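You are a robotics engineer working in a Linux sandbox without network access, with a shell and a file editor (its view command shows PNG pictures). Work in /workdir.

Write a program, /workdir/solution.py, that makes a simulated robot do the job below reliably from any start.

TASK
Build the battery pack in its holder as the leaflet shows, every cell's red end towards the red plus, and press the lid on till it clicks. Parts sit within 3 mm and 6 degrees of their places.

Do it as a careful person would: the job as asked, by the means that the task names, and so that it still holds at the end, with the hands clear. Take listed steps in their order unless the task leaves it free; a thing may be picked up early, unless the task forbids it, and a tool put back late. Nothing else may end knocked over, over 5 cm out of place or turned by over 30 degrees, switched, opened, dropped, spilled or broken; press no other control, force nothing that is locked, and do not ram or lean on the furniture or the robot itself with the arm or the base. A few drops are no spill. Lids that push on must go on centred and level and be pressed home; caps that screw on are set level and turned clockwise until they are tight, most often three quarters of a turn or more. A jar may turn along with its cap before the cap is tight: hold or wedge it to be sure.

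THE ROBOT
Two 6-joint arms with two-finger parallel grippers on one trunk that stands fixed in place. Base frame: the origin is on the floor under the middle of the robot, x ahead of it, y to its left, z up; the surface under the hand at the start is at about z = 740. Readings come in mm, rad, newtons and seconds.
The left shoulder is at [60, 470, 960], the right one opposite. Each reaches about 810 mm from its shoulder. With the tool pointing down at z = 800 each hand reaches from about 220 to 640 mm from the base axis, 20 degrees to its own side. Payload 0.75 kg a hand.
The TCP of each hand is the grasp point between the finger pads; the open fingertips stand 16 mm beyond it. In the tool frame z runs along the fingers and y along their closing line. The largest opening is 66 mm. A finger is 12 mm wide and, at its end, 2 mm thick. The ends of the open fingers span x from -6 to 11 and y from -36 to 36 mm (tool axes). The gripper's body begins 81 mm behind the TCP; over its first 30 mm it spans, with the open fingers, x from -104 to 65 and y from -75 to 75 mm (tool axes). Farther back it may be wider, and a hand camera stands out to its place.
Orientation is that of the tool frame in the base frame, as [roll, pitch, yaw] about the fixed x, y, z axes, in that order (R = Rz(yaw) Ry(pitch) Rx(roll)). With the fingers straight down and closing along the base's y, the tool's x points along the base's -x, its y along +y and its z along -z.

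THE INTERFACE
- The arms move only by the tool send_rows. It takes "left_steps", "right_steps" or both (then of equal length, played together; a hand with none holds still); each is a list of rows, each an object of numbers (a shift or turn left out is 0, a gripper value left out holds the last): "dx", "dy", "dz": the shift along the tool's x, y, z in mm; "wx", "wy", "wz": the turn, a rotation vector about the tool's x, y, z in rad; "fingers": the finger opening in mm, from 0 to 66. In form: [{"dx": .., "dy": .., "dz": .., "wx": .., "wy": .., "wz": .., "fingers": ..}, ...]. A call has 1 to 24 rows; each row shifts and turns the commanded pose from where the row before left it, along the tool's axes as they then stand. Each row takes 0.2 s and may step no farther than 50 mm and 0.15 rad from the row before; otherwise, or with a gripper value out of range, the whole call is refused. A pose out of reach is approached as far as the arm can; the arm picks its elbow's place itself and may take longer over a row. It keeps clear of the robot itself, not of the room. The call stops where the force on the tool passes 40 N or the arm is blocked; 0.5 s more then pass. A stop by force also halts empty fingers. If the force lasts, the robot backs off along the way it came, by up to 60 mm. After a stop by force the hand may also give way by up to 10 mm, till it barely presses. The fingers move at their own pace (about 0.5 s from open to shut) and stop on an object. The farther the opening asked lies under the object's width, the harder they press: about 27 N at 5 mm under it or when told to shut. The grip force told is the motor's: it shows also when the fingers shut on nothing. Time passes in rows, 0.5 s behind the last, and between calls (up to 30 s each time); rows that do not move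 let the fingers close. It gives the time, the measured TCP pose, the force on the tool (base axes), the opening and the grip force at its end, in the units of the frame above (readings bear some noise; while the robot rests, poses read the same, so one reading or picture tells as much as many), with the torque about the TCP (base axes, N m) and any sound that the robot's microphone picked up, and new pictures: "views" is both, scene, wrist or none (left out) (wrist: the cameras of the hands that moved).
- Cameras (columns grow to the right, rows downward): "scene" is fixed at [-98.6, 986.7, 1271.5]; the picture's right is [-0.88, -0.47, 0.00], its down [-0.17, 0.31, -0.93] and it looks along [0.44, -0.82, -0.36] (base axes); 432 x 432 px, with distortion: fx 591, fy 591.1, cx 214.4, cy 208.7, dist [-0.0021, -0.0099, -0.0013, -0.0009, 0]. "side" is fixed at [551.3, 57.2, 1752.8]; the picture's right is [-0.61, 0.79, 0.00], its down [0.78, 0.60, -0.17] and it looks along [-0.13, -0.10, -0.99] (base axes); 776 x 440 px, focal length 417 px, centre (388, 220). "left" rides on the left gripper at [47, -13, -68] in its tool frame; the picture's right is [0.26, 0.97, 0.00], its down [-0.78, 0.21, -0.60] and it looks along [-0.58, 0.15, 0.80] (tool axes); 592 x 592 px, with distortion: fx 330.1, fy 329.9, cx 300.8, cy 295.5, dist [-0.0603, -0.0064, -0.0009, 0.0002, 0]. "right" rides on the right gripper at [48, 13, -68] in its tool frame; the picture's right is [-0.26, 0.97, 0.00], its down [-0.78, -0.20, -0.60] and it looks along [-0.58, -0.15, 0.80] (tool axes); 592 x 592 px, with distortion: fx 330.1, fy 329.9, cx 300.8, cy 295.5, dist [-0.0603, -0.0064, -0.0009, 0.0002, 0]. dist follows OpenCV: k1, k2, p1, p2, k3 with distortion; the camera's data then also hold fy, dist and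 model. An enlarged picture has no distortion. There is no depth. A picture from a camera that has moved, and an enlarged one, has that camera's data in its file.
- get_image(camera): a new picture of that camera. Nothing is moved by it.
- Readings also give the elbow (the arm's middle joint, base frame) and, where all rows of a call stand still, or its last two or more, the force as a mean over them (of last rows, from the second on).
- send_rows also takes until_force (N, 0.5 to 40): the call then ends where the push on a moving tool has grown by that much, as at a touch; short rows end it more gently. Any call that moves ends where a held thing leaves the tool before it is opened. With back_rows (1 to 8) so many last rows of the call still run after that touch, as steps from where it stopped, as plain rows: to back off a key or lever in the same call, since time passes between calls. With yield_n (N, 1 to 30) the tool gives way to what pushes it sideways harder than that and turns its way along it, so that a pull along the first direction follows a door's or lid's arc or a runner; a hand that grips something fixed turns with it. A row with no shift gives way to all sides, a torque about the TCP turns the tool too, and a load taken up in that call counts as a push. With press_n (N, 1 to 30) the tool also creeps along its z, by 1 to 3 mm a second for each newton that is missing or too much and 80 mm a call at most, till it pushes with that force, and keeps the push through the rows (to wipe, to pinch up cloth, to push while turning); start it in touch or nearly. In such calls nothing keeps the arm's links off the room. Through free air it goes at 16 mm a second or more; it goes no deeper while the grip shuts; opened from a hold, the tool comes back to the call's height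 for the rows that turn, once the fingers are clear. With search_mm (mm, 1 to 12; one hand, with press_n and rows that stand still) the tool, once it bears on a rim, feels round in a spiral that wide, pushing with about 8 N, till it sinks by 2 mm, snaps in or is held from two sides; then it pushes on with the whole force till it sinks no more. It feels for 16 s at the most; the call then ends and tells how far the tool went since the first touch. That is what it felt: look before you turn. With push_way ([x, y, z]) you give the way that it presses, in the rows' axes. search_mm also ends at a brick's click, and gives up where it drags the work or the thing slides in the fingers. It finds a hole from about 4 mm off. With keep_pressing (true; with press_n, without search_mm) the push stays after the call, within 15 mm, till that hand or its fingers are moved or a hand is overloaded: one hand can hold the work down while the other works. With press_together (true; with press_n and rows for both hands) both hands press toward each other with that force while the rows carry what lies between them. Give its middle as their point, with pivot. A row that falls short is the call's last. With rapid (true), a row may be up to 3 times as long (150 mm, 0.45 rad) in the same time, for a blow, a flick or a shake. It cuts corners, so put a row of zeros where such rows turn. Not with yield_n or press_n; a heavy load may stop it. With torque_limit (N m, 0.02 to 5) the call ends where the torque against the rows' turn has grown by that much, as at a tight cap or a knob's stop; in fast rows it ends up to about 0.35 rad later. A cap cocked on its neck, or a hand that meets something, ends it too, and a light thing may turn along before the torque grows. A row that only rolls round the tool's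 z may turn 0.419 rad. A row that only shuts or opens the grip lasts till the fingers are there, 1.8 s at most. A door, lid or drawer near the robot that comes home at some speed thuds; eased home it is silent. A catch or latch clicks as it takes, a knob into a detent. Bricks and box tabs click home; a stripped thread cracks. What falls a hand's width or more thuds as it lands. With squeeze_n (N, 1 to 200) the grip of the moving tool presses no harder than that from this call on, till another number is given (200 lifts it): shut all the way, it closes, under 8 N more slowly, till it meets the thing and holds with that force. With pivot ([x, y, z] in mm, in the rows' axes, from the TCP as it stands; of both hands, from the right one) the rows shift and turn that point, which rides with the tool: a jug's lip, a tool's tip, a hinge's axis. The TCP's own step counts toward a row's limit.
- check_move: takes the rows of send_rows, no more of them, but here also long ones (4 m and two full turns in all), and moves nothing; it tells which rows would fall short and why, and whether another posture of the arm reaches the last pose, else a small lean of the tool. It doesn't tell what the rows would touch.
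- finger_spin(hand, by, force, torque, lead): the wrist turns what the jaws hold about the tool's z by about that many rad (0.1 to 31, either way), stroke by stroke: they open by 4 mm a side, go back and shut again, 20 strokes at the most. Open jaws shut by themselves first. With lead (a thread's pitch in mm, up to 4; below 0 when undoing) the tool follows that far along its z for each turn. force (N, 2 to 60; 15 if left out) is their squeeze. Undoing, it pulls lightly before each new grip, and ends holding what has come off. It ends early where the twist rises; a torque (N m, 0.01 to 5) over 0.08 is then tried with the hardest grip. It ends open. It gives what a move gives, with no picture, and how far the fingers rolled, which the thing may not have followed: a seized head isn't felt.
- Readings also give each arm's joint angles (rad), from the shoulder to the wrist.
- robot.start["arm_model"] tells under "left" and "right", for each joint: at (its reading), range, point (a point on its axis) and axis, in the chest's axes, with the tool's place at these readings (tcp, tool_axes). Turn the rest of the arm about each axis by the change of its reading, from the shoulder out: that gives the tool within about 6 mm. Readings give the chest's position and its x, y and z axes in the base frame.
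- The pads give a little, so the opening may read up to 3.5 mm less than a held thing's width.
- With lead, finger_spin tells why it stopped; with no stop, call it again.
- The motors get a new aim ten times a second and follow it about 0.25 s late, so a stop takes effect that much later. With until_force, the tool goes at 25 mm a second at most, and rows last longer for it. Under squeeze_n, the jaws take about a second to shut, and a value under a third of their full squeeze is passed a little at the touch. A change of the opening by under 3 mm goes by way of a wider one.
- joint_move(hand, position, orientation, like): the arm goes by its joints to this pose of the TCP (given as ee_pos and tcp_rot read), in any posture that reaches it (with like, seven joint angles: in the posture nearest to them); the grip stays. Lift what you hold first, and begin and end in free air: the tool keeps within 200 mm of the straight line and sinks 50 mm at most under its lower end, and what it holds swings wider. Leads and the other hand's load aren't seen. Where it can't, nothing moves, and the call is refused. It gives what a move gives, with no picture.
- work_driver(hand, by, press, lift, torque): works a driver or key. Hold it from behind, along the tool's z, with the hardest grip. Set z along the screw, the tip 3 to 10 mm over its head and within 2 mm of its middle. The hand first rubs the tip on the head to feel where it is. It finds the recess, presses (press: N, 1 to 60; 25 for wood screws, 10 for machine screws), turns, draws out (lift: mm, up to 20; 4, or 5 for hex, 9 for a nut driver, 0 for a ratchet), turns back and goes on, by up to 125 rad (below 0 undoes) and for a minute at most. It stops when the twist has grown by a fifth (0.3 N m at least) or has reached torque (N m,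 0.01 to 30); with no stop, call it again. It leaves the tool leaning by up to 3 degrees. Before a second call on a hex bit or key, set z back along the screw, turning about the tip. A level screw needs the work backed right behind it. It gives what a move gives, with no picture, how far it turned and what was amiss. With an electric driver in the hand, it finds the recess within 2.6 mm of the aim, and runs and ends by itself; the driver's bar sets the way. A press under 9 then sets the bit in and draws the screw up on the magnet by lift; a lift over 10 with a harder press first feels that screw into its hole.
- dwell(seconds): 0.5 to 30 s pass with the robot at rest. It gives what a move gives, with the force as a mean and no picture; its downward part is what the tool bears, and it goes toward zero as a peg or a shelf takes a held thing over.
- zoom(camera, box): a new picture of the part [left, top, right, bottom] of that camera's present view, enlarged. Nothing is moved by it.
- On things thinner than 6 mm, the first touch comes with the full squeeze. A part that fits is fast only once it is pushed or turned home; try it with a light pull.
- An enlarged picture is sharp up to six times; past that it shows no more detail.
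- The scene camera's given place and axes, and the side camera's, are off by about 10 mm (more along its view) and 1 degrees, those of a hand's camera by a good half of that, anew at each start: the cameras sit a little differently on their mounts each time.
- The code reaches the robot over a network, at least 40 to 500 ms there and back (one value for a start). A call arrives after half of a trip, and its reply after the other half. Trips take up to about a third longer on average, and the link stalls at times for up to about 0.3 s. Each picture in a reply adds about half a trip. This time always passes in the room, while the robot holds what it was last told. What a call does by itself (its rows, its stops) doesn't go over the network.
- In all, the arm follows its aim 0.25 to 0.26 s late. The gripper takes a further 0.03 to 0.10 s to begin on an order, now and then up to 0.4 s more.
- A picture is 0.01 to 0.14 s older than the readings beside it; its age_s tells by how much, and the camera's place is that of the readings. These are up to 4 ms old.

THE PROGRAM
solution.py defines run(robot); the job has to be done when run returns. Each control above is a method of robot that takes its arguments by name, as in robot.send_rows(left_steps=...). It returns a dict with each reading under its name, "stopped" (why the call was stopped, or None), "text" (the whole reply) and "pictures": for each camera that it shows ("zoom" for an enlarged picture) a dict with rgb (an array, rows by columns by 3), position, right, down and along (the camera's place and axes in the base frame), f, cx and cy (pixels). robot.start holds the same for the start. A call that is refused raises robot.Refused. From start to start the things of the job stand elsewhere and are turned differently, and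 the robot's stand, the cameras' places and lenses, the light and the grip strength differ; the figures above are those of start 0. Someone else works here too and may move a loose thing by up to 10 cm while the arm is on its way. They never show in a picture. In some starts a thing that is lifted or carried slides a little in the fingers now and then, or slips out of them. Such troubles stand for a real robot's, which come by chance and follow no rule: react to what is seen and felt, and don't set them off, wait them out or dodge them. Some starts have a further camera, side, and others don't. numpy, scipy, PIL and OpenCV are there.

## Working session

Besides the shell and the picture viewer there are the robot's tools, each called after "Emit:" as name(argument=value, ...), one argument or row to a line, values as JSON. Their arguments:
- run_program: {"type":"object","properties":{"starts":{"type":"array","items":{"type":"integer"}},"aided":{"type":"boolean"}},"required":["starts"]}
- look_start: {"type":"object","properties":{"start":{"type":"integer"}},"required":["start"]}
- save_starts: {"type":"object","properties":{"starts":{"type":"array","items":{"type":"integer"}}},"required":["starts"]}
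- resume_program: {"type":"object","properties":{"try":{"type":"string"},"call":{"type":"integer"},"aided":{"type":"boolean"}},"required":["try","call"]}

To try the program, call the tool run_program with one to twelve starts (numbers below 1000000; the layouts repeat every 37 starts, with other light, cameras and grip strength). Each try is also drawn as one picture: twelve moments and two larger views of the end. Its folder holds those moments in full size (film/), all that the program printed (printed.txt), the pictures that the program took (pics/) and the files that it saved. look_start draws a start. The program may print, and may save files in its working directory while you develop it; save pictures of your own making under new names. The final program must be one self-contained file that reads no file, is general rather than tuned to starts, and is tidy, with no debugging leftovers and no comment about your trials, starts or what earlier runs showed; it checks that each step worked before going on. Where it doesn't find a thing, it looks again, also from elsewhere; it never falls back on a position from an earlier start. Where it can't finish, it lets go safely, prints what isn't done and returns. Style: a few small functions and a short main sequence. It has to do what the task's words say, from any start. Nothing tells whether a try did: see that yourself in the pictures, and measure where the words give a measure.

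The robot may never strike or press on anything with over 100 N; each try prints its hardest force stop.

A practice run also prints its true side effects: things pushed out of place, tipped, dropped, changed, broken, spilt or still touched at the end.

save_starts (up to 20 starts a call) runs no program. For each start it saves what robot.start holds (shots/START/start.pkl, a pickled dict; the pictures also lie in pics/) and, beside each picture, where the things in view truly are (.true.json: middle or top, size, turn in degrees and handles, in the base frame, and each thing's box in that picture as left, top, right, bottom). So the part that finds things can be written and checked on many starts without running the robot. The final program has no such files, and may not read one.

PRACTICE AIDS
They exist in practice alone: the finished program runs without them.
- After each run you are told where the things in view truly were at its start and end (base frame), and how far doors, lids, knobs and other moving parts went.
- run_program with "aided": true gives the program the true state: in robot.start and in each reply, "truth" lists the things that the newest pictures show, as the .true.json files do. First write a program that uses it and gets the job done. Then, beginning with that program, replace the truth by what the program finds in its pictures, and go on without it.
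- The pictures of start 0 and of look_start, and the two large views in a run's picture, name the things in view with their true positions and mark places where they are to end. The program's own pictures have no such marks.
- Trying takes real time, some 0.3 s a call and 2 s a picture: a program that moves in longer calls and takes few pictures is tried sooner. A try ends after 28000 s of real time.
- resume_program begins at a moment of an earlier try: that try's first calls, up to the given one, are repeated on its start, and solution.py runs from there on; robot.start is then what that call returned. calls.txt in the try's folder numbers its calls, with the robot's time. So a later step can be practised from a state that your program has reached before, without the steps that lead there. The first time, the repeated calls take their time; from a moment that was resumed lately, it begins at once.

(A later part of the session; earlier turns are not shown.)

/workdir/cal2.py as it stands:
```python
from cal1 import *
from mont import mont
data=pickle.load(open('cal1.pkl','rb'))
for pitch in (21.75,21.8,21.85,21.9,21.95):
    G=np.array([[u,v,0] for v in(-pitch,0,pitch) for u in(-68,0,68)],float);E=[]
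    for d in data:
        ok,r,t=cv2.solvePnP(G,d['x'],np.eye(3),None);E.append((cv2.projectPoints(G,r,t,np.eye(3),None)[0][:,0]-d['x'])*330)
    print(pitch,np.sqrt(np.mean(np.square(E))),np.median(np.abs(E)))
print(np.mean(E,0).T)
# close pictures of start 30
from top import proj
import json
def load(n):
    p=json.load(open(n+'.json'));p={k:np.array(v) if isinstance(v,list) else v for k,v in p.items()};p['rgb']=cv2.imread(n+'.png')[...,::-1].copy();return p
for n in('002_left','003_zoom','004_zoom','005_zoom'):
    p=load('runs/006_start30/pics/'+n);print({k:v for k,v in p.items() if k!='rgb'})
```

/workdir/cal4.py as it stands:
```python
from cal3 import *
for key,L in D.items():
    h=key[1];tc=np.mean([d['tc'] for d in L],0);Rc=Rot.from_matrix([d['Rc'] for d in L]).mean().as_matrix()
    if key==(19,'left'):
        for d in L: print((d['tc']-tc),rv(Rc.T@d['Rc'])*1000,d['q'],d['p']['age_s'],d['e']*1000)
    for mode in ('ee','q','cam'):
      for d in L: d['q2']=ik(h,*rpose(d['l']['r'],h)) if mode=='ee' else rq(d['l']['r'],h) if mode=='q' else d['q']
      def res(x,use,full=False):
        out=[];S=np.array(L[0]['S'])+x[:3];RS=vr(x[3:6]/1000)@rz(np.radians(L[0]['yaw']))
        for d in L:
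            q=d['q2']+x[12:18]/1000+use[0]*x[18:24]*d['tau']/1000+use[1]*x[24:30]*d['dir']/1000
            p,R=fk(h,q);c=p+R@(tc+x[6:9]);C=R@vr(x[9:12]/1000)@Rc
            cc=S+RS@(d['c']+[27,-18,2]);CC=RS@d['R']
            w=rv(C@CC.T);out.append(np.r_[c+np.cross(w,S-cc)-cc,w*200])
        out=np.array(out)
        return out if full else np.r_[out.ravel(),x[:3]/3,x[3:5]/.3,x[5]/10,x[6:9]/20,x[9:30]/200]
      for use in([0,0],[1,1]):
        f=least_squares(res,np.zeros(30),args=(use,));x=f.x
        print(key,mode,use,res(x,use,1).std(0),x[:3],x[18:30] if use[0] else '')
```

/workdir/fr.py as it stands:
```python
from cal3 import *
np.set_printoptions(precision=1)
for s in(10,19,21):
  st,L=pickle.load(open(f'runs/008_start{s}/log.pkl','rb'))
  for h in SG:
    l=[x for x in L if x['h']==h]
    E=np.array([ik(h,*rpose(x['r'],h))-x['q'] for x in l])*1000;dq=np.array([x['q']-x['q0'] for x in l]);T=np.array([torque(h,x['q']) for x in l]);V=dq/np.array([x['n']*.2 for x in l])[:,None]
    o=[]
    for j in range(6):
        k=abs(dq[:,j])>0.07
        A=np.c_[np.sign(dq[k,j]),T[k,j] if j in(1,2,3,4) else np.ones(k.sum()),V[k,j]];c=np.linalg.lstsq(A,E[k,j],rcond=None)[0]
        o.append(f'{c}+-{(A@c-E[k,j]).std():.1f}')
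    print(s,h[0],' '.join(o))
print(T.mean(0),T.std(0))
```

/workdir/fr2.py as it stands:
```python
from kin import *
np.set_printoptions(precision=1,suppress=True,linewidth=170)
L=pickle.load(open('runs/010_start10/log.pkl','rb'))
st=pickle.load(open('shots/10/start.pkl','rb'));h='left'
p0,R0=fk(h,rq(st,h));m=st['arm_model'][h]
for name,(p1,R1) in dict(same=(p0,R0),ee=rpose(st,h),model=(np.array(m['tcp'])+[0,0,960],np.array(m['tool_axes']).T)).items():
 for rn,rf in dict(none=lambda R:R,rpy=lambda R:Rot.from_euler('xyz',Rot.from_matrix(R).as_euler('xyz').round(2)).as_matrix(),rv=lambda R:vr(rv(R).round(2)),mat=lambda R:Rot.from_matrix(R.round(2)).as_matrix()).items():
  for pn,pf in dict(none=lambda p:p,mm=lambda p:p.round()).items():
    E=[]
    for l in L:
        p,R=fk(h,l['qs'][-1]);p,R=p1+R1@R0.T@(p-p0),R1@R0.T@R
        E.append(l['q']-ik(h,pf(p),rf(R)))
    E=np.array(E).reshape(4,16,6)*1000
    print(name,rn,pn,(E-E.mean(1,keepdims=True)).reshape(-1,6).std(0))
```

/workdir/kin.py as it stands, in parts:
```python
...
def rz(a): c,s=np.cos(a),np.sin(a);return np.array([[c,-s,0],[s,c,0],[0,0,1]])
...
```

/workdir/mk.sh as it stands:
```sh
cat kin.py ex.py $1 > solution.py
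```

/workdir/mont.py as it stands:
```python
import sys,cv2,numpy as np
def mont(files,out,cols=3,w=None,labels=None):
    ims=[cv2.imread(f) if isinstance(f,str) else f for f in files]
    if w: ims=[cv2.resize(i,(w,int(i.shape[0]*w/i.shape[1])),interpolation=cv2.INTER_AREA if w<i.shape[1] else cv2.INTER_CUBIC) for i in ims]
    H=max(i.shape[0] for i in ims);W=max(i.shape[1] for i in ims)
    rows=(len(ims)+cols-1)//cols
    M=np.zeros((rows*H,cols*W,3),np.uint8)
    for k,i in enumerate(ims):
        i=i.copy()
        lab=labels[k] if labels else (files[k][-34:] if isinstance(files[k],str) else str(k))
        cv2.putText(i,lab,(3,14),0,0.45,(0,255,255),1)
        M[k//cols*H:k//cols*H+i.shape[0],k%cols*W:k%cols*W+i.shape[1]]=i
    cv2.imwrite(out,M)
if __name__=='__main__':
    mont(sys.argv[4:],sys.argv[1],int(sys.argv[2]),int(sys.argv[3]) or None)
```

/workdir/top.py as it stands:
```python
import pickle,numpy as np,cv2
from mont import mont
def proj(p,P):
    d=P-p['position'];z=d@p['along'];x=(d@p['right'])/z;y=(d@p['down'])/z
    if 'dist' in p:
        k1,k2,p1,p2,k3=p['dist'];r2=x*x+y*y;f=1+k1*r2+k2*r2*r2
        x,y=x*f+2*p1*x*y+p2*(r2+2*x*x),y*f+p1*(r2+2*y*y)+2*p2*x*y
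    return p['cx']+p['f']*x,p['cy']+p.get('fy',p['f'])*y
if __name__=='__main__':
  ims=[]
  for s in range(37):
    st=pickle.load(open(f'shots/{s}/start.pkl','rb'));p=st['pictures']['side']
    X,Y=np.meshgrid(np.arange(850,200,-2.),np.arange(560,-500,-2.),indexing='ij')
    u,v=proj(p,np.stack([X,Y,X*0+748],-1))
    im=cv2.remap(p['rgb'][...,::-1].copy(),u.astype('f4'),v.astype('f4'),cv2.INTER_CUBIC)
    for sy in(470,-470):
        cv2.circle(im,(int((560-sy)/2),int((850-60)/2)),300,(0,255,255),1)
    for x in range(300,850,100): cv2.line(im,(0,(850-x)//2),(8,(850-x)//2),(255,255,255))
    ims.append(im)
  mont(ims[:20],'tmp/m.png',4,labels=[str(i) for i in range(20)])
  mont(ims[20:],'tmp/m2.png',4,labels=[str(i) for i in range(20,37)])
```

```bash
cd /workdir; mkdir -p old src; mv cal2.py cal3.py cal4.py fr.py fr2.py survey.py head.txt cal1.pkl old/
cat > src/a_math.py <<'E'
"""Builds the battery pack: shell, plates, electronics, cells and lid.

The hand cameras match the known shapes of the parts against their pictures.
One Kalman filter holds where the parts are and how far the arms read wrong.
A planner chooses hand, grip and lean, and puts a part down on the way where
no single grip reaches both ends. Units are mm, rad and newtons.
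"""
import itertools

import cv2
import numpy as np
from scipy.ndimage import map_coordinates
from scipy.spatial import ConvexHull
from scipy.spatial.transform import Rotation

TABLE = 740.0
DEG = np.pi / 180


class Trouble(Exception):
    """A step that could not be done."""


# ---------------------------------------------------------------- poses

def spin(axis, angle):
    """Rotation matrices about the x, y or z axis (0, 1, 2)."""
    i, j = (axis + 1) % 3, (axis + 2) % 3
    turn = np.zeros(np.shape(angle) + (3, 3))
    turn[..., axis, axis] = 1
    turn[..., i, i] = turn[..., j, j] = np.cos(angle)
    turn[..., j, i] = np.sin(angle)
    turn[..., i, j] = -np.sin(angle)
    return turn


def rigid(turn, place):
    frame = np.zeros(np.shape(turn)[:-2] + (4, 4))
    frame[..., :3, :3], frame[..., :3, 3], frame[..., 3, 3] = turn, place, 1
    return frame


def pose(x=0, y=0, z=0, yaw=0.0, pitch=0.0, roll=0.0):
    return rigid(spin(2, yaw) @ spin(1, pitch) @ spin(0, roll), (x, y, z))


def nudge(twist):
    """The pose of a shift and a rotation vector."""
    return rigid(Rotation.from_rotvec(twist[3:]).as_matrix(), twist[:3])


def between(start, end):
    """The shift and rotation vector from one pose to another, in the first one's axes."""
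    step = inverse(start) @ end
    return np.r_[step[:3, 3], Rotation.from_matrix(step[:3, :3]).as_rotvec()]


def inverse(frame):
    back = frame[:3, :3].T
    return rigid(back, -back @ frame[:3, 3])


def carry(frame, points):
    return points @ frame[:3, :3].T + frame[:3, 3]


def adjoint(frame):
    turn, out = frame[:3, :3], np.zeros((6, 6))
    out[:3, :3] = out[3:, 3:] = turn
    out[:3, 3:] = np.cross(frame[:3, 3], turn.T).T
    return out


def heading(frame):
    return np.arctan2(frame[1, 0], frame[0, 0])


def length(vectors):
    return np.linalg.norm(vectors, axis=-1)


def raised(frame, height):
    return pose(z=height) @ frame

E
cat > src/b_shapes.py <<'E'

# ---------------------------------------------------------------- shapes

def rectangle(x0, x1, y0, y1, z):
    return np.array([[x0, y0, z], [x1, y0, z], [x1, y1, z], [x0, y1, z]], float)


def block(x0, x1, y0, y1, z0, z1):
    return np.r_[rectangle(x0, x1, y0, y1, z0), rectangle(x0, x1, y0, y1, z1)]


def ring(x, y, z, radius, sides=12):
    angle = np.arange(sides) * 2 * np.pi / sides
    return np.c_[x + radius * np.cos(angle), y + radius * np.sin(angle), np.full(sides, z)]


def barrel(*rings):
    """Corners of a round body along x, from its (x, radius) pairs."""
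    return np.concatenate([ring(0, 0, x, radius, 24)[:, [2, 0, 1]] for x, radius in rings])


def cross(x, y, z, arm, half):
    quarter = np.array([[arm, -half, 0], [arm, half, 0], [half, half, 0]])
    return np.concatenate([quarter @ spin(2, k * np.pi / 2).T for k in range(4)]) + (x, y, z)


def sides(loop, keep=slice(None)):
    """The edges of a flat loop that runs anticlockwise as seen from outside."""
    normal = np.cross(loop, np.roll(loop, -1, 0)).sum(0)
    normals = np.broadcast_to(normal / length(normal), loop.shape)
    return np.stack([loop, np.roll(loop, -1, 0), normals], 1)[keep]


class Shape:
    """Convex solids, and how their outlines and face edges look from the inside."""

    def __init__(self, solids, outlines=(), edges=()):
        self.solids, self.outlines, self.edges = solids, outlines, edges
        self.faces = [np.unique(ConvexHull(s).equations.round(5), axis=0) for s in solids]
        corners = np.concatenate(solids)
        self.low, self.high = corners.min(0), corners.max(0)


RADIUS = 9.0
FLOOR = 2.5
HOLDER_TOP = 6.0
WALL = 12.3
LID_TOP, BAR_TOP = 14.0, 26.0
TIP = np.array([3.3, 0, 17.8])


def holder_shape():
    top, z = HOLDER_TOP, HOLDER_TOP + 6
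    base = rectangle(-137.5, 137.5, -59.5, 59.5, top)
    straight = np.r_[sides(rectangle(-131, 131, -59.5, 59.5, top), [0, 2]),
                     sides(rectangle(-137.5, 137.5, -53, 53, top), [1, 3])]
    rims = [(-108, 108, -52.6, -48.2), (-108, 25.5, 48.2, 52.6), (66, 108, 48.2, 52.6),
            (-114.7, -110.3, -52.6, 52.6), (110.3, 114.7, -52.6, 52.6)]
    edges = [(straight, "pale"), (sides(cross(126.8, 0, top + .2, 7, 1.6)), "red"),
             (sides(rectangle(-128.4, -125.2, -7, 7, top + .2)), "dark")]
    edges += [(sides(ring(x, y, top + 1, 3.5)), "blue")
              for x in (-127.7, 127.7) for y in (-49.5, 49.5)]
    edges += [(sides(rectangle(*rim, z), [0, 2] if k < 3 else [1, 3]), "light")
              for k, rim in enumerate(rims)]
    solids = [np.r_[base, base * (1, 1, 0)]] + [block(*rim, top, z) for rim in rims]
    return Shape(solids, edges=edges)


def shell_shape():
    ribs = [(x - 31.4, x + 31.4, y - .65, y + .65) for x in (-68.4, 0, 68.4) for y in (-22, 0)]
    ribs += [(-104, 104, y - .7, y + .7) for y in (-44, 22, 44)]
    across = [(x - .6, x + .6, 24, 42) for x in (-96.3, 16.2, 27.2, 61.7, 73.7, 97.7)]
    across += [(x - .5, x + .5, -44, 44) for x in (-105.7, 105.7)]
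    clamps = [(x - 4, x + 4, y, y + 6.5) for x in (-87.5, 7.5) for y in (23.5, 36)]
    clamps += [(75.5, 96, y, y + 3) for y in (23.5, 39.5)]
    edges = [(sides(rectangle(*wall, WALL), keep), "light")
             for walls, keep in ((ribs, [0, 2]), (across, [1, 3]), (clamps[:4], slice(None)))
             for wall in walls]
    edges += [(sides(cross(23.5 + x, y, FLOOR + .1, 4.5, 1.1)), "red")
              for x in (-68.4, 0, 68.4) for y in (-33, -11, 11)]
    solids = [block(-107.5, 107.5, -45.5, 45.5, 0, FLOOR), block(26, 63, 45.5, 52, 0, 5)]
    for x0, x1, y0, y1 in ribs + across + clamps:
        solids.append(np.r_[rectangle(x0, x1, y0, y1, WALL),
                            block(x0 - .8, x1 + .8, y0 - .8, y1 + .8, FLOOR, WALL - 1.5)])
    return Shape(solids, [(block(-107.2, 107.2, -45.3, 45.3, 0, WALL - 1), "dark")], edges)


def plate_shape():
    edges = [(sides(rectangle(-28, 28, -1, 1, 9), [0, 2]), "light"),
             (sides(rectangle(28, 31, -1.5, 1.5, 9), [0, 1, 2]), "light"),
             (sides(rectangle(-31, -28, -1.5, 1.5, 9), [0, 2, 3]), "light")]
    return Shape([block(-31, 31, -1, 1, -9, 9)], edges=edges)


def brick_shape(long, wide, high, look):
    body = block(-long / 2, long / 2, -wide / 2, wide / 2, -high / 2, high / 2)
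    return Shape([body], edges=[(sides(body[4:]), look)])


def cell_shape():
    green = barrel((-32.5, RADIUS - .7), (-31.7, RADIUS), (21, RADIUS))
    red = barrel((21, RADIUS), (31, RADIUS), (31.8, RADIUS - .7))
    return Shape([barrel((-32.3, RADIUS - .1), (31.6, RADIUS - .1))],
                 [(green, "green"), (red, "red")])


def lid_shape():
    body, bar = block(-108, 108, -46, 46, 0, LID_TOP), block(-68, 68, -5, 5, LID_TOP, BAR_TOP)
    return Shape([body, bar], [(body, "dark")], [(sides(bar[4:]), "light")])


def finger_shape(side):
    def level(rise):
        back, front = -1.8 - .35 * rise, 8.3 + .2 * rise
        return np.array([[x, side * y, TIP[2] - rise] for x in (back, front)
                         for y in (.1 * rise, 1.8 + .445 * rise)])
    wedge = np.r_[level(0), level(55)]
    root = np.r_[level(55), [[x, side * y, -80] for x in (-26, 34) for y in (5, 42)],
                 [[34, side * y, -52] for y in (5, 36)]]
    return Shape([wedge, root], [(wedge, "dark")])


SHAPES = {"holder": holder_shape(), "shell": shell_shape(), "plate": plate_shape(),
          "board": brick_shape(110, 3, 18, "green"), "connector": brick_shape(30, 18, 18, "blue"),
          "cutout": brick_shape(20, 10, 17, "white"), "cell": cell_shape(), "lid": lid_shape(),
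          "finger+": finger_shape(1), "finger-": finger_shape(-1)}

E
cat > src/c_sight.py <<'E'

# ---------------------------------------------------------------- pictures

class Picture:
    """A hand camera's picture with its lens; points are in the camera's own axes."""

    def __init__(self, data):
        self.rgb = cv2.GaussianBlur(data["rgb"].astype("f4"), (0, 0), .6)
        self.focal = np.array([data["f"], data.get("fy", data["f"])])
        self.centre = np.array([data["cx"], data["cy"]])
        self.lens = data.get("dist", np.zeros(5))
        self.size = np.array(self.rgb.shape[1::-1])

    def pixels(self, points):
        x, y = np.moveaxis(points[..., :2] / np.maximum(points[..., 2:], 1), -1, 0)
        k1, k2, p1, p2, k3 = self.lens
        r2 = np.minimum(x * x + y * y, 2.2)
        gain = 1 + r2 * (k1 + r2 * (k2 + r2 * k3))
        bent = np.stack([x * gain + 2 * p1 * x * y + p2 * (r2 + 2 * x * x),
                         y * gain + 2 * p2 * x * y + p1 * (r2 + 2 * y * y)], -1)
        return self.centre + self.focal * bent

    def shows(self, pixels, border=4):
        return ((pixels > border) & (pixels < self.size - border)).all(-1)

    def colours(self, pixels):
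        flat = pixels.reshape(len(pixels), -1, 2).astype("f4")
        found = cv2.remap(self.rgb, flat, None, cv2.INTER_LINEAR, borderMode=cv2.BORDER_REPLICATE)
        return found.reshape(pixels.shape[:-1] + (3,))


def quality(rgb, look):
    """How much a colour has of a look; a step of 1 is a plain edge."""
    total = rgb.sum(-1) + 40
    red, green, blue = np.moveaxis(rgb, -1, 0) / total
    light = 5 * np.log(total)
    return {"light": light, "dark": -light, "white": 5 * np.log(rgb[..., 2] + 15),
            "red": 14 * (red - green), "green": 14 * (green - red),
            "blue": 14 * (blue - red), "pale": 18 * (blue - red)}[look]


def visible_edges(shape, place):
    """(start, end, look) of the edges that face a camera; the inside is to their left."""
    eye = inverse(place)[:3, 3]
    for edges, look in shape.edges:
        towards = eye - edges[:, 0]
        for start, end, _ in edges[(towards * edges[:, 2]).sum(1) > .12 * length(towards)]:
            yield start, end, look
    for corners, look in shape.outlines:
        seen = carry(place, corners)
        if seen[:, 2].min() > 5:
            hull = corners[ConvexHull(seen[:, :2] / seen[:, 2:]).vertices[::-1]]
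            for start, end in zip(hull, np.roll(hull, -1, 0)):
                yield start, end, look


def hidden(points, shape, place, margin):
    """Which points, given in camera axes, lie behind a shape."""
    back = inverse(place)
    eye, rays = back[:3, 3], points @ back[:3, :3].T
    behind = np.zeros(len(points), bool)
    for faces in shape.faces:
        slope = rays @ faces[:, :3].T + 1e-9
        meet = (margin - faces[:, 3] - faces[:, :3] @ eye) / slope
        enter = np.where(slope < 0, meet, 0).max(1)
        behind |= enter < np.where(slope > 0, meet, 1).min(1).clip(None, 1)
    return behind


class Strokes:
    """Short pieces of a shape's edges, with the colour steps found across each of them."""

    def __init__(self, picture, shape, place, covers, spread):
        pieces, looks = [np.zeros((0, 2, 3))], []
        step = max(5.0, length(place[:3, 3]) / 30)
        for start, end, look in visible_edges(shape, place):
            stops = np.linspace(start, end, int(length(end - start) / step) + 2)
            pieces.append(np.stack([stops[:-1], stops[1:]], 1))
            looks += [look] * (len(stops) - 1)
        pieces = np.concatenate(pieces)
        seen = carry(place, pieces)
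        ends = picture.pixels(seen)
        keep = picture.shows(ends).all(1) & (length(ends[:, 1] - ends[:, 0]) > 1.5)
        keep &= ~hidden(seen.mean(1), shape, place, -.3)
        for other, other_place, margin in covers:
            keep &= ~hidden(seen.reshape(-1, 3), other, other_place, margin).reshape(-1, 2).any(1)
        self.points, self.looks, ends = pieces[keep].mean(1), np.array(looks)[keep], ends[keep]
        self.span = ends[:, 1] - ends[:, 0]
        self.size = length(self.span).clip(None, 12) / 12
        self.inward = self.span[:, ::-1] * (1, -1) / length(self.span)[:, None]
        self.middle = picture.pixels(carry(place, self.points))
        moved = [picture.pixels(carry(place @ nudge(twist), self.points)) for twist in 1e-5 * np.eye(6)]
        self.slopes = ((moved - self.middle) * self.inward).sum(-1).T / 1e-5
        if len(self.points):
            doubt = np.sqrt(((self.slopes @ spread) * self.slopes).sum(1))
            self.find_steps(picture, np.clip(2.5 * np.quantile(doubt, .9) + 3, 4, 30))

    def find_steps(self, picture, reach, count=5):
        offsets = np.arange(-int(reach) - 2, int(reach) + 2.1, .5)
        line = self.middle[:, None] + np.linspace(-.35, .35, 5)[:, None] * self.span[:, None]
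        grid = line[:, :, None] + offsets[:, None] * self.inward[:, None, None]
        profile = picture.colours(grid).mean(1)
        slope = length(np.gradient(profile, axis=1))
        before, here, after = slope[:, 2:-4], slope[:, 3:-3], slope[:, 4:-2]
        peak = (here > before) & (here >= after)
        where = offsets[3:-3] + .25 * (after - before) / np.maximum(2 * here - before - after, 1e-6)
        inner, outer = profile[:, 6:], profile[:, :-6]
        step = .3 * np.tanh(10 * length(inner - outer) / (length(inner + outer) + 40))
        for look in set(self.looks):
            rows = self.looks == look
            wanted = np.tanh(quality(inner[rows], look) - quality(outer[rows], look))
            step[rows] = np.maximum(step[rows], wanted)
        power = step * peak
        best = np.argsort(-power, axis=1)[:, :count]
        self.steps, self.power = (np.take_along_axis(a, best, 1) for a in (where * peak, power))

    def pull(self, shifts, blur):
        """Where each stroke is drawn to, and how hard, when it stands at these shifts."""
        draw = self.power * np.exp(-.5 * ((self.steps - shifts[..., None]) / blur) ** 2) + 1e-9
        sharp = draw ** 2
        return (sharp * self.steps).sum(-1) / sharp.sum(-1), draw.max(-1)

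    def settle(self, centre, spread, tries):
        """The twist that lays the strokes on colour steps best, from many beginnings."""
        root = np.linalg.cholesky(spread + 1e-12 * np.eye(6))
        slopes, base = self.slopes @ root, self.slopes @ centre
        guess = np.random.default_rng(0).normal(size=(tries, 6)) * (np.arange(tries) > 0)[:, None]
        shifts = (base + guess @ slopes.T) * (tries > 1)
        for blur in (3, 2.2, 1.6, 1.2, 1, .8, .8) if tries > 1 else (1, .8, .8):
            target, draw = self.pull(shifts, blur)
            weighted = (draw * self.size / blur ** 2)[..., None] * slopes
            system = np.eye(6) + weighted.transpose(0, 2, 1) @ slopes
            guess = np.linalg.solve(system, weighted.transpose(0, 2, 1) @ (target - base)[..., None])[..., 0]
            shifts = base + guess @ slopes.T
        score = self.pull(shifts, .8)[1] @ self.size - .15 * (guess ** 2).sum(1)
        return centre + root @ guess[score.argmax()]


class Sighting:
    """A shape matched to a picture: its place in camera axes, and how well it is known."""

    def __init__(self, picture, shape, place, spread, covers):
        expected, window, self.support, self.amount = place, spread, 0.0, 0.0
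        for tries in (120, 1, 1):
            self.place = place
            strokes = Strokes(picture, shape, place, covers, window)
            if strokes.size.sum() < 1.5:
                return
            twist = strokes.settle(between(place, expected), spread, tries)
            place, window = place @ nudge(twist), 0 * spread
        target, draw = strokes.pull(strokes.slopes @ twist, .8)
        self.amount = strokes.size.sum()
        self.support = draw @ strokes.size / self.amount
        weighted = (draw * strokes.size / .8 ** 2)[:, None] * strokes.slopes
        self.firmness, self.drive = weighted.T @ strokes.slopes, weighted.T @ target
        self.strokes, self.twist = strokes, twist

E
cat > src/d_world.py <<'E'

# ---------------------------------------------------------------- the filter

def spread_of(x, y, z, roll, pitch, yaw):
    """A covariance from deviations in mm and degrees."""
    return np.diag([x, y, z, roll * DEG, pitch * DEG, yaw * DEG]) ** 2


class World:
    """A Kalman filter over the small errors of all frames, six numbers for each."""

    def __init__(self):
        self.frames, self.things, self.spread = [], [], np.zeros((0, 0))

    def add(self, frame):
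        self.frames.append(frame)
        self.spread = np.pad(self.spread, (0, 6))
        return slice(len(self.spread) - 6, len(self.spread))

    def link(self, camera, thing):
        """How the errors move a thing, in its own axes, as a camera sees it."""
        return adjoint(inverse(thing.place())) @ (thing.motion() - camera.motion())

    def doubt(self, camera, thing):
        link = self.link(camera, thing)
        return link @ self.spread @ link.T

    def learn(self, camera, thing, sighting):
        done = np.zeros(len(self.spread))
        for _ in range(3):
            link = self.link(camera, thing)
            miss = between(sighting.place, inverse(camera.place()) @ thing.place()) - link @ done
            shared = self.spread @ link.T
            gain = shared @ np.linalg.inv(np.eye(6) + sighting.firmness @ link @ shared)
            change = gain @ (sighting.drive - sighting.firmness @ miss) - done
            for frame in self.frames:
                frame.adjust(change[frame.slot])
            done += change
        self.spread -= gain @ sighting.firmness @ shared.T
        self.spread = (self.spread + self.spread.T) / 2


class Frame:
    """A pose that rides on another frame, or on the ground where it has no parent."""

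    def __init__(self, world, parent=None, local=None, spread=0.0):
        self.world, self.slot = world, world.add(self)
        self.put(parent, local, spread)

    def put(self, parent, local, spread):
        self.parent, self.local = parent, np.eye(4) if local is None else local
        self.world.spread[self.slot] = self.world.spread[:, self.slot] = 0
        self.loosen(spread)

    def loosen(self, spread):
        self.world.spread[self.slot, self.slot] += spread

    def adjust(self, twist):
        self.local = self.local @ nudge(twist)

    def place(self):
        return self.parent.place() @ self.local if self.parent else self.local

    def motion(self):
        """The twist, in base axes, that each error of the filter gives this frame."""
        motion = self.parent.motion() if self.parent else np.zeros((6, len(self.world.spread)))
        motion[:, self.slot] = adjoint(self.place())
        return motion


class Thing(Frame):
    def __init__(self, world, kind):
        super().__init__(world)
        self.kind, self.shape, self.known = kind, SHAPES[kind], False
        world.things.append(self)

E
cat > src/e_kin.py <<'E'

# ---------------------------------------------------------------- the arms' build

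SIDES = {"left": -1, "right": 1}
UPPER, FORE, HAND = np.array([59.5, 0, 300]), 300.0, 199.7
LOWEST = np.array([-1.6, -1.6, .5, -2.7, .25, -2.95])
HIGHEST = np.array([1.6, 1.15, 2.8, 2.7, 2.1, 2.95])


def shoulder(side):
    return np.array([60, -470.0 * side, 960])


def chain(side, joints):
    """The tool's pose, and each joint's twist in base axes."""
    turn, place, twists = np.eye(3), shoulder(side), []
    links = (0 * UPPER, UPPER, (0, 0, FORE), 0 * UPPER, 0 * UPPER, (0, 0, HAND))
    for angle, axis, link in zip(joints, (2, 1, 1, 2, 1, 2), links):
        sense = side if axis == 2 else 1
        twists.append((place, sense * turn[:, axis]))
        turn = turn @ spin(axis, sense * angle)
        place = place + turn @ link
    points, axes = np.array(twists).transpose(1, 0, 2)
    return rigid(turn, place), np.c_[np.cross(points, axes), axes].T


def joints_for(side, tools):
    """Joint angles, elbow up, for tool poses; the elbow is straight where they are too far."""
    wrist = tools[..., :3, 3] - HAND * tools[..., :3, 2] - shoulder(side)
    upper, kink = length(UPPER), np.arctan2(UPPER[0], UPPER[2])
    bend = np.arccos(np.clip((length(wrist) ** 2 - upper ** 2 - FORE ** 2) / (2 * upper * FORE), -1, 1))
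    swing = np.arctan2(wrist[..., 1], wrist[..., 0])
    lift = (np.arctan2(length(wrist[..., :2]), wrist[..., 2]) - kink
            - np.arctan2(FORE * np.sin(bend), upper + FORE * np.cos(bend)))
    rest = np.swapaxes(spin(2, swing) @ spin(1, lift + bend + kink), -1, -2) @ tools[..., :3, :3]
    return np.stack([side * swing, lift, bend + kink,
                     side * np.arctan2(rest[..., 1, 2], rest[..., 0, 2]),
                     np.arccos(np.clip(rest[..., 2, 2], -1, 1)),
                     side * np.arctan2(rest[..., 2, 1], -rest[..., 2, 0])], -1)


def read_tool(reply, name):
    return rigid(Rotation.from_euler("xyz", reply[name + "_tcp_rot"]).as_matrix(), reply[name + "_ee_pos"])


def read_mount(reply, name):
    data = reply["pictures"][name]
    axes = Rotation.from_matrix(np.array([data["right"], data["down"], data["along"]]).T)
    return inverse(read_tool(reply, name)) @ rigid(axes.as_matrix(), data["position"])


class Joints(Frame):
    """The chain of an arm; its six errors are the offsets of the joint readings."""

    def __init__(self, world, side):
        super().__init__(world, spread=.04 ** 2 * np.eye(6))
        self.side, self.read, self.offset = side, np.zeros(6), np.zeros(6)

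    def adjust(self, twist):
        self.offset = self.offset + twist

    def place(self):
        return chain(self.side, self.read + self.offset)[0]

    def motion(self):
        motion = np.zeros((6, len(self.world.spread)))
        motion[:, self.slot] = chain(self.side, self.read + self.offset)[1]
        return motion

E
cat > dev.py <<'E'
import glob,pickle,sys,time
for f in sorted(glob.glob('/workdir/src/*.py')): exec(compile(open(f).read(),f,'exec'))
from mont import mont
np.set_printoptions(precision=2,suppress=True,linewidth=170)
def draw(pic,S,s=2,gain=1.3,crop=True,pad=25):
    im=cv2.resize(np.clip(pic.rgb[...,::-1]*gain,0,255).astype('u1'),None,fx=s,fy=s,interpolation=cv2.INTER_CUBIC);B=[]
    for g in S:
        if g is None or not hasattr(g,'strokes'): continue
        k=g.strokes;sh=k.slopes@g.twist;t,d=k.pull(sh,.8)
        for m,sp,n,h,w in zip(k.middle,k.span,k.inward,sh,d):
            a,b=[(((m+n*h+e*sp)+.5)*s-.5)*8 for e in(-.3,.3)];B.append(a/8)
            cv2.line(im,tuple(int(x) for x in a),tuple(int(x) for x in b),(0,255,0) if w>.5 else (0,255,255) if w>.2 else (0,0,255),1,cv2.LINE_AA,3)
    if crop and B:
        lo=np.maximum(np.min(B,0)-pad*s,0).astype(int);hi=(np.max(B,0)+pad*s).astype(int);im=im[lo[1]:hi[1],lo[0]:hi[0]]
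    return im
E
cat > t4.py <<'E'
from dev import *
V,X=pickle.load(open('geo.pkl','rb'))
def cam(v): p=v['pic'];return rigid(np.array([p['right'],p['down'],p['along']]).T,p['position'])
def cov(v):
    T=inverse(cam(v))@rigid(v['tool'][1],v['tool'][0]);return [(SHAPES['finger'+c],T@pose(y=s*v['op']/2),1.5) for c,s in(('+',1),('-',-1))]
if __name__=='__main__':
  A=[]
  for kind,P,I,sp in(('shell',pose(322,24,740,-91.9*DEG),(0,9,13,17,11,6),(2,2,2,1,1,1)),('holder',pose(458,38.3,740,-90.5*DEG),(18,21,24,19,20,25),(2,2,2,1,1,1))):
    for i in I:
        v=V[i];pic=Picture(v['p']);t=time.time();g=Sighting(pic,SHAPES[kind],inverse(cam(v))@P,spread_of(*sp),cov(v))
        print(kind,i,round(g.support,2),round(g.amount),between(P,cam(v)@g.place)/[1,1,1,DEG,DEG,DEG],round(time.time()-t,2));A.append(draw(pic,[g],1 if v['z'] else 2,1.6 if kind=='shell' else 1.1)[:600,:700])
  mont(A,'tmp/m.png',3)
E
python3 t4.py
```

```text
shell 0 0.63 449 [-0.04  0.28 -1.36  0.    0.54  0.01] 0.2
shell 9 0.59 468 [-0.05 -0.07 -1.04  0.03  0.21 -0.  ] 0.18
shell 13 0.62 333 [ 0.12  0.05 -1.08 -0.43 -0.   -0.06] 0.16
shell 17 0.6 390 [-0.04  0.04 -0.77 -0.2   0.23 -0.09] 0.15
shell 11 0.62 170 [ 0.48 -0.37 -1.53 -0.75 -0.03  0.01] 0.08
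shell 6 0.45 191 [-0.08 -0.35  0.31 -0.15  0.01 -0.26] 0.09
holder 18 0.34 232 [ 0.69  0.11  1.16 -0.42  1.46  0.01] 0.09
holder 21 0.35 248 [0.27 0.28 1.73 1.84 0.36 0.12] 0.09
holder 24 0.36 154 [-3.66  0.78  3.65  0.28 -0.41 -0.21] 0.08
holder 19 0.32 100 [ 1.24 -0.68 -2.32  0.13 -1.89  0.1 ] 0.05
holder 20 0.31 122 [ 1.92  1.3   4.6  -0.65  1.06  0.15] 0.06
holder 25 0.35 113 [-2.29 -0.45 -1.72  0.2  -2.7   0.29] 0.06
```

View /workdir/tmp/m.png

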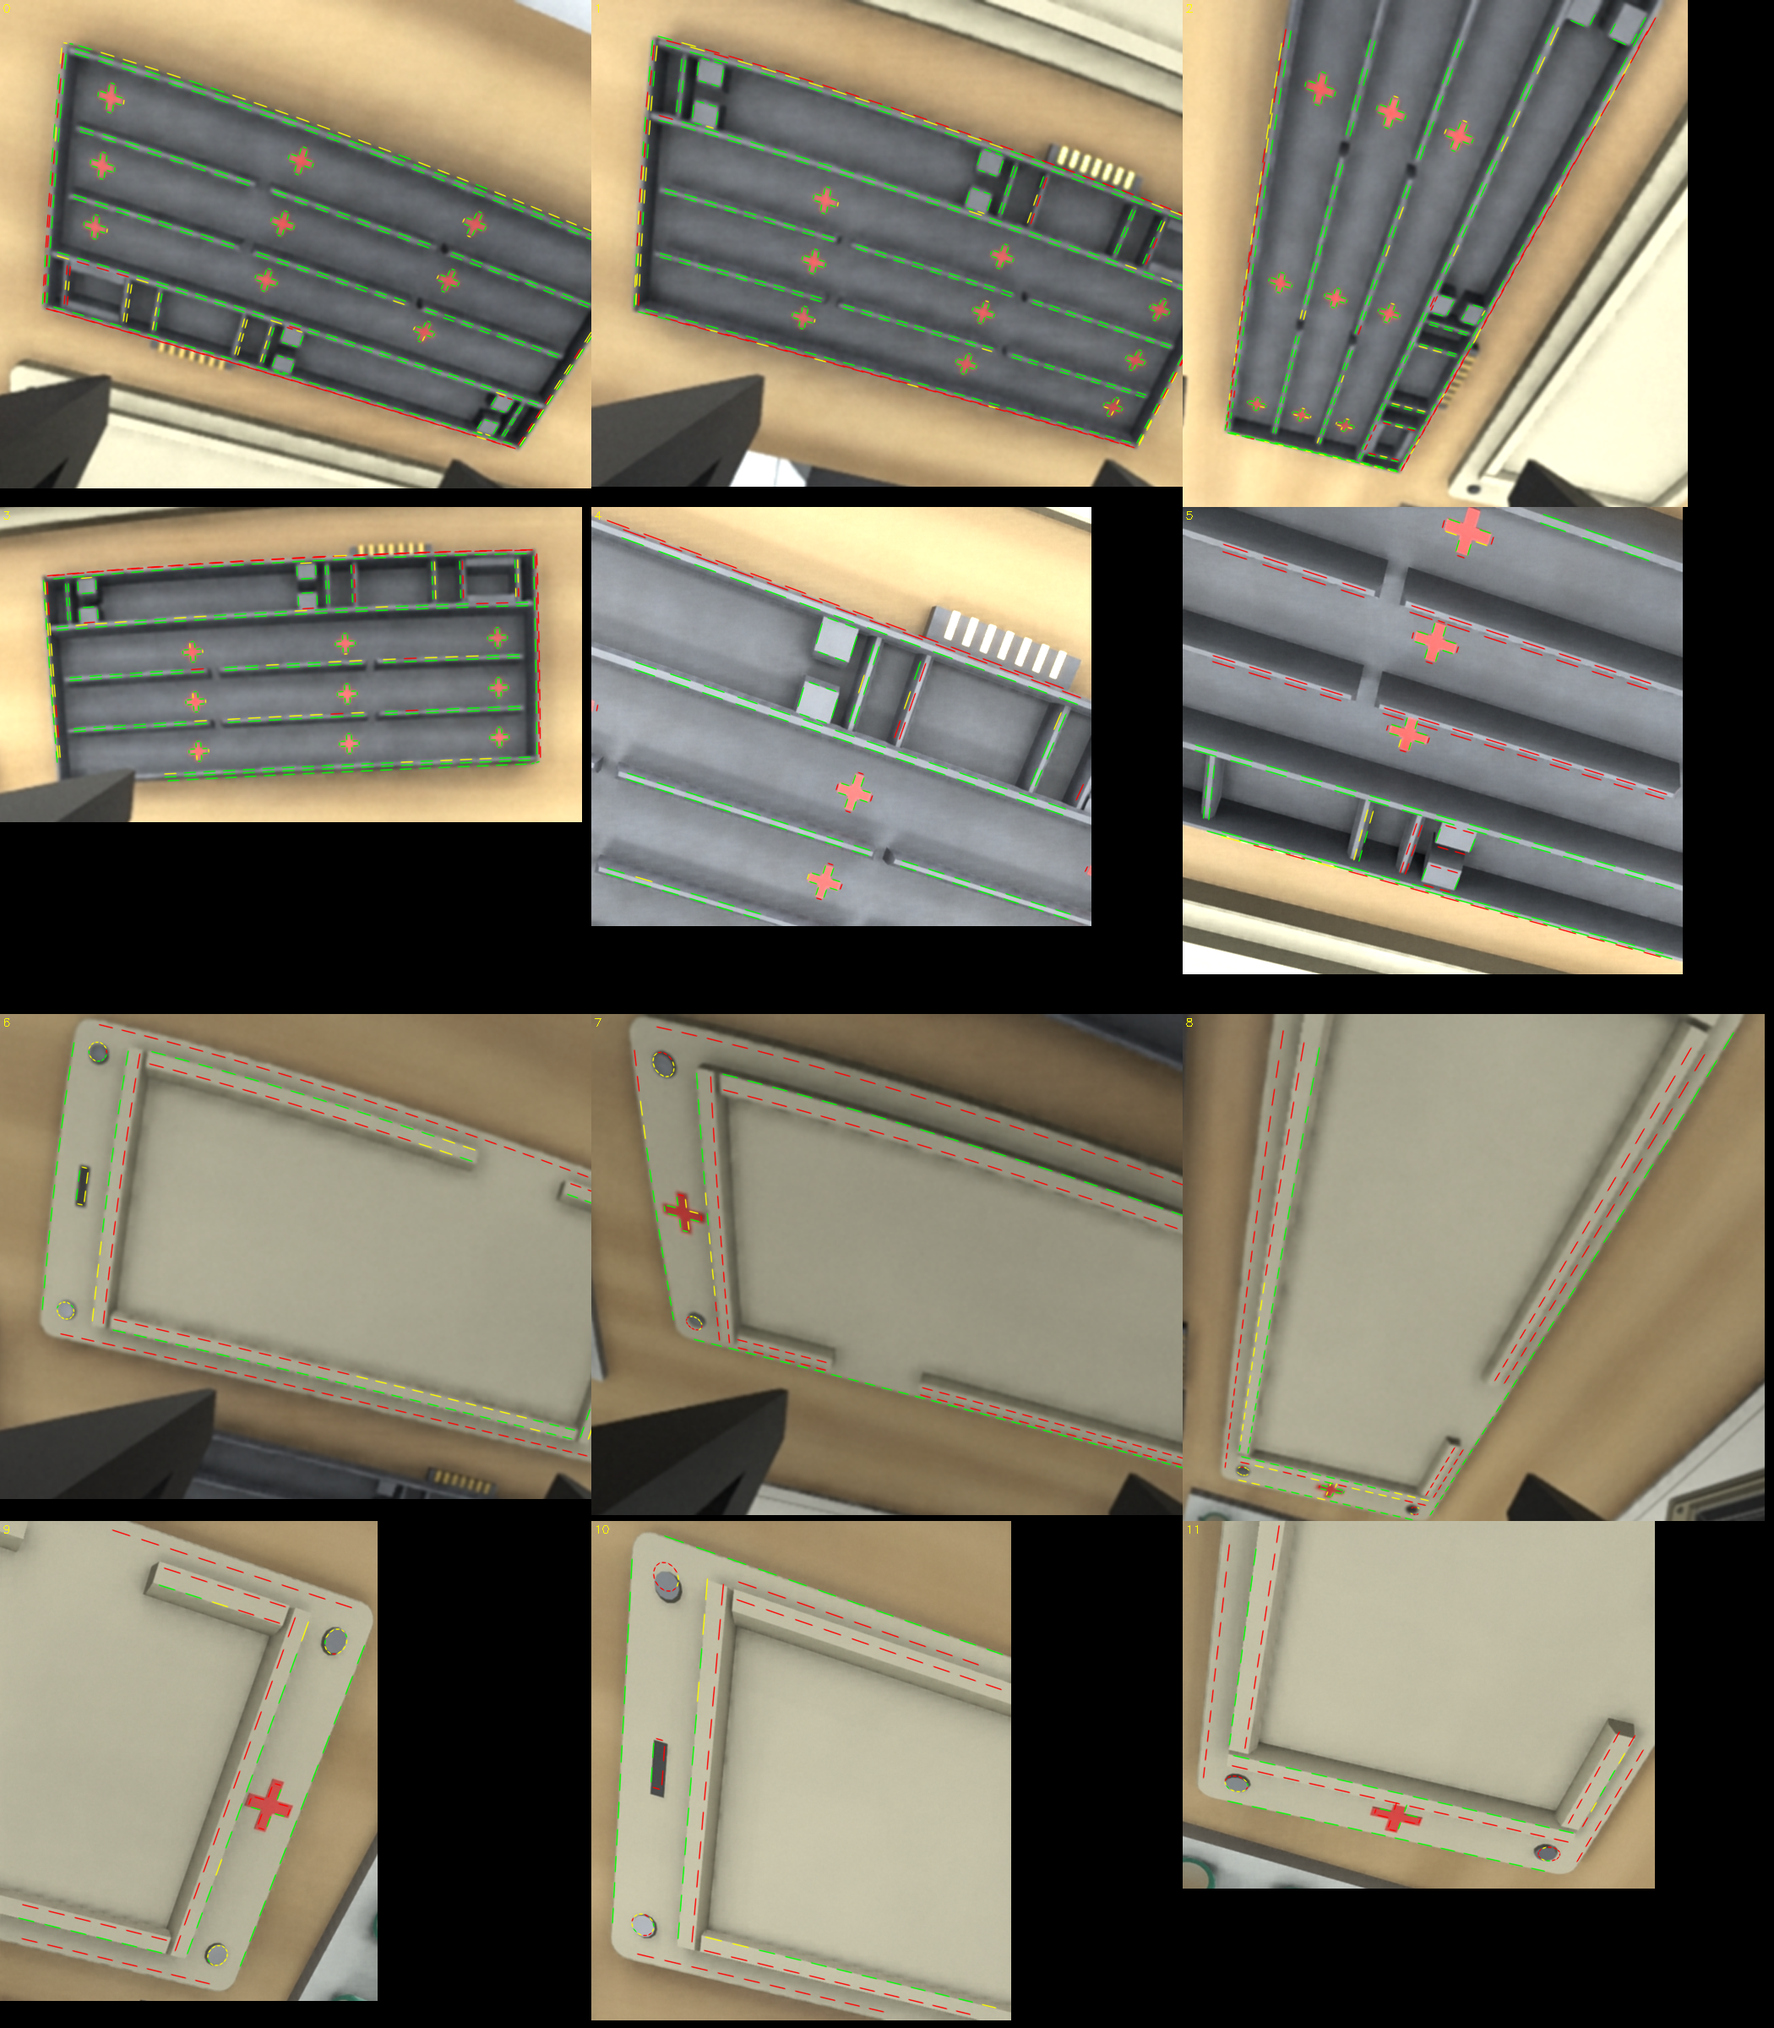

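```bash
cd /workdir; cat > t5.py <<'E'
from geo import *
V,x0=pickle.load(open('geo.pkl','rb'))
U=[v for v in V if 'uv' in v]
def res(x):
    W=(G*[x[27],x[28],1]+[x[0],x[1],0])@rz(np.radians(-91+x[2])).T+[322,24,742+x[29]]
    return np.r_[np.concatenate([(np.array(proj(pic(v,x),W)).T-v['uv']).ravel() for v in U]),(x[0]-24)/2,(x[1]+13)/2,x[2]/.3,x[3:9]/40,x[15:21]/40,x[9:12]/5,x[21:24]/5,x[12:15]/10,x[24:27]/10,x[29]/.5]
f=least_squares(res,np.r_[x0,1,1,0]);print(f.x[27:]*[68.4,22,1],np.sqrt(np.diag(np.linalg.inv(f.jac.T@f.jac)))[27:]*[68.4,22,1]*.3,f.fun[:-28].std())
E
python3 t5.py
cat > gfit.py <<'E'
from t4 import *
from scipy.optimize import least_squares
def gfit(make,par,P,I,sp,solids,blurs=(3,2,1.3,.8,.8),prior=.7,views=None):
    names=list(par);x=np.array([par[k] for k in names],float);x0=x.copy()
    E=lambda x:np.concatenate([e[:,:2] for e,_ in make(dict(zip(names,x)))])
    views=views or [(Picture(V[i]['p']),inverse(cam(V[i]))@P,cov(V[i])) for i in I]
    X=[v[1] for v in views];Si=np.linalg.inv(spread_of(*sp));n=len(x)
    for blur in blurs:
        sh=Shape(solids,edges=make(dict(zip(names,x))));E0=E(x);dE=np.array([E(x+e*.01)-E0 for e in np.eye(n)])/.01
        N=n+6*len(X);H=np.zeros((N,N));b=np.zeros(N);H[:n,:n]=np.eye(n)/prior**2*.2;b[:n]=(x0-x)/prior**2*.2;sup=[]
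        for j,(pic,Xp,cv) in enumerate(views):
            sl=slice(n+6*j,n+6*j+6);H[sl,sl]+=Si;b[sl]+=Si@between(X[j],Xp)
            k=Strokes(pic,sh,X[j],cv,spread_of(.3*blur,.3*blur,0,0,0,0))
            if not len(k.points): continue
            d=E0[:,1]-E0[:,0];t=(((k.points[:,None]-E0[:,0])*d).sum(-1)/(d*d).sum(-1)).clip(0,1);s=length(k.points[:,None]-E0[:,0]-t[...,None]*d).argmin(1);t=t[np.arange(len(s)),s][:,None]
            J=np.zeros((len(s),N));J[:,:n]=((dE[:,s,0]*(1-t)+dE[:,s,1]*t)*k.slopes[:,:3]).sum(-1).T;J[:,sl]=k.slopes
            z=max(1,pic.focal[0]/length(X[j][:3,3])/2.5);tg,w=k.pull(0*k.size,blur*z**.7);sup.append(w@k.size/k.size.sum());w=w*k.size/z
            H+=J.T@(J*w[:,None]);b+=J.T@(w*tg)
        d=np.linalg.solve(H,b);x+=d[:n]
        for j in range(len(X)): X[j]=X[j]@nudge(d[n+6*j:n+6*j+6])
    sd=np.sqrt(np.diag(np.linalg.inv(H)))[:n]
    print(' '.join(f'{k}={a:.2f}({s:.2f})' for k,a,s in zip(names,x,sd)));print('support',np.array(sup),'mean shift',np.mean([between(v[1],y) for v,y in zip(views,X)],0)/[1,1,1,DEG,DEG,DEG])
    return dict(zip(names,x)),X
def holder(p):
    top=6
    e=[(np.r_[sides(rectangle(-130,130,-p['W'],p['W'],top),[0,2]),sides(rectangle(-p['L'],p['L'],-53,53,top),[1,3])],'pale'),(sides(cross(p['px'],0,top+p['dz'],p['arm'],p['half'])),'red'),(sides(rectangle(-p['px']-p['half'],-p['px']+p['half'],-p['arm'],p['arm'],top+p['dz'])),'dark')]
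    e+=[(sides(ring(x*p['sx'],y*p['sy'],top+p['sz'],p['sr'])),'blue') for x in(-1,1) for y in(-1,1)]
    rims=[(-108,108,-p['vo'],-p['vi']),(-108,25,p['vi'],p['vo']),(67,108,p['vi'],p['vo']),(-p['uo'],-p['ui'],-48,48),(p['ui'],p['uo'],-48,48)]
    return e+[(sides(rectangle(*r,p['rz']),[0,2] if k<3 else[1,3]),'light') for k,r in enumerate(rims)]
def shell(p):
    e=[]
    for x in(-68.4,0,68.4):
        for y in(-22,0): e.append((sides(rectangle(x-30,x+30,y-p['rw'],y+p['rw'],p['rz']),[0,2]),'light'))
    e.append((sides(rectangle(-103,103,p['i0'],p['i1'],p['wz']),[0,2]),'light'))
    for s in(-1,1):
        a,b=sorted([s*p['oi'],s*p['oo']]);e.append((sides(rectangle(-103,103,a,b,p['wz']),[0,2]),'light'))
        a,b=sorted([s*p['ei'],s*p['eo']]);e.append((sides(rectangle(a,b,-42,42,p['wz']),[1,3]),'light'))
    for k in'abcdef': e.append((sides(rectangle(p[k]-p['cw'],p[k]+p['cw'],24,42,p['cz']),[1,3]),'light'))
    for x in(p['k0'],p['k1']):
        e.append((sides(rectangle(x-p['kw'],x+p['kw'],24,p['s0'],p['cz']),[1,2,3]),'light'));e.append((sides(rectangle(x-p['kw'],x+p['kw'],p['s1'],42,p['cz']),[0,1,3]),'light'))
    e+=[(sides(rectangle(76,95,24,p['t0'],p['cz']),[2]),'light'),(sides(rectangle(76,95,p['t1'],42,p['cz']),[0]),'light')]
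    e+=[(sides(cross(p['px']+x*p['pu'],y*p['pv']+p['py'],2.6,p['arm'],p['half'])),'red') for x in(-1,0,1) for y in(-1,0,1)]
    e+=[(np.r_[sides(rectangle(-103,103,-p['bw'],p['bw'],p['bz']),[0,2]),sides(rectangle(-p['bl'],p['bl'],-42,42,p['bz']),[1,3])],'dark')]
    return e
if __name__=='__main__':
    gfit(holder,dict(W=61.5,L=137.5,px=126.8,dz=.2,arm=8,half=1.9,sx=127.7,sy=49.5,sz=1,sr=3.5,vo=53.5,vi=48.5,uo=115,ui=110,rz=12),pose(458,38.3,741.5,-90.5*DEG),range(18,27),(1,1,1.5,.4,.3,.2),[block(-137,137,-60,60,0,5.5)],(3,3,2,2,1.3,.8,.8,.8))
    gfit(shell,dict(rw=.6,rz=11.3,i0=21.3,i1=22.7,wz=12.3,oi=43.3,oo=44.7,ei=105.2,eo=106.2,a=-96.3,b=16.2,c=27.9,d=61.7,e=74.2,f=98.2,cw=.55,cz=12.3,k0=-87.5,k1=7.5,kw=4,s0=30,s1=36,t0=26.5,t1=39.5,px=23.5,pu=68.4,pv=22,py=-11,arm=4.2,half=1.1,bw=45,bl=106.5,bz=0),pose(322,24,739.4,-91.9*DEG),[*range(18),*range(73,78)],(.5,.5,.5,.2,.2,.1),[s*[.99,.985,.9] for s in SHAPES['shell'].solids],(2,1.5,1.3,1,.8,.8,.8,.8))
E
python3 gfit.py
```

```text
[69.32 22.27  0.02] [0.1  0.04 0.15] 0.22718090593072657
W=61.76(0.12) L=138.35(0.28) px=126.61(0.28) dz=0.73(0.18) arm=7.99(0.09) half=2.08(0.06) sx=127.59(0.28) sy=49.40(0.12) sz=1.72(0.19) sr=3.49(0.05) vo=52.84(0.10) vi=47.32(0.09) uo=114.79(0.24) ui=109.28(0.23) rz=11.93(0.10)
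support [0.78 0.74 0.76 0.7  0.72 0.66 0.75 0.72 0.78] mean shift [ 0.17 -0.04  0.03  0.05  0.08  0.  ]
rw=0.59(0.01) rz=11.49(0.07) i0=21.29(0.03) i1=22.96(0.03) wz=12.29(0.07) oi=43.16(0.03) oo=44.39(0.03) ei=105.49(0.15) eo=105.50(0.07) a=-96.55(0.12) b=17.04(0.08) c=28.74(0.07) d=62.71(0.07) e=75.41(0.09) f=99.47(0.10) cw=0.60(0.02) cz=10.38(0.10) k0=-87.58(0.91) k1=7.78(0.91) kw=4.36(0.91) s0=30.81(0.08) s1=36.00(1.57) t0=26.55(0.09) t1=39.50(1.57) px=23.86(0.04) pu=68.55(0.05) pv=22.05(0.03) py=-11.01(0.03) arm=4.06(0.02) half=1.09(0.02) bw=45.19(0.07) bl=106.50(1.57) bz=-0.50(0.22)
support [0.72 0.79 0.79 0.79 0.74 0.82 0.83 0.83 0.67 0.7  0.83 0.83 0.78 0.69 0.81 0.82 0.79 0.71 0.72 0.79 0.76 0.72 0.73] mean shift [-0.44  0.09  0.12 -0.    0.13 -0.02]
```

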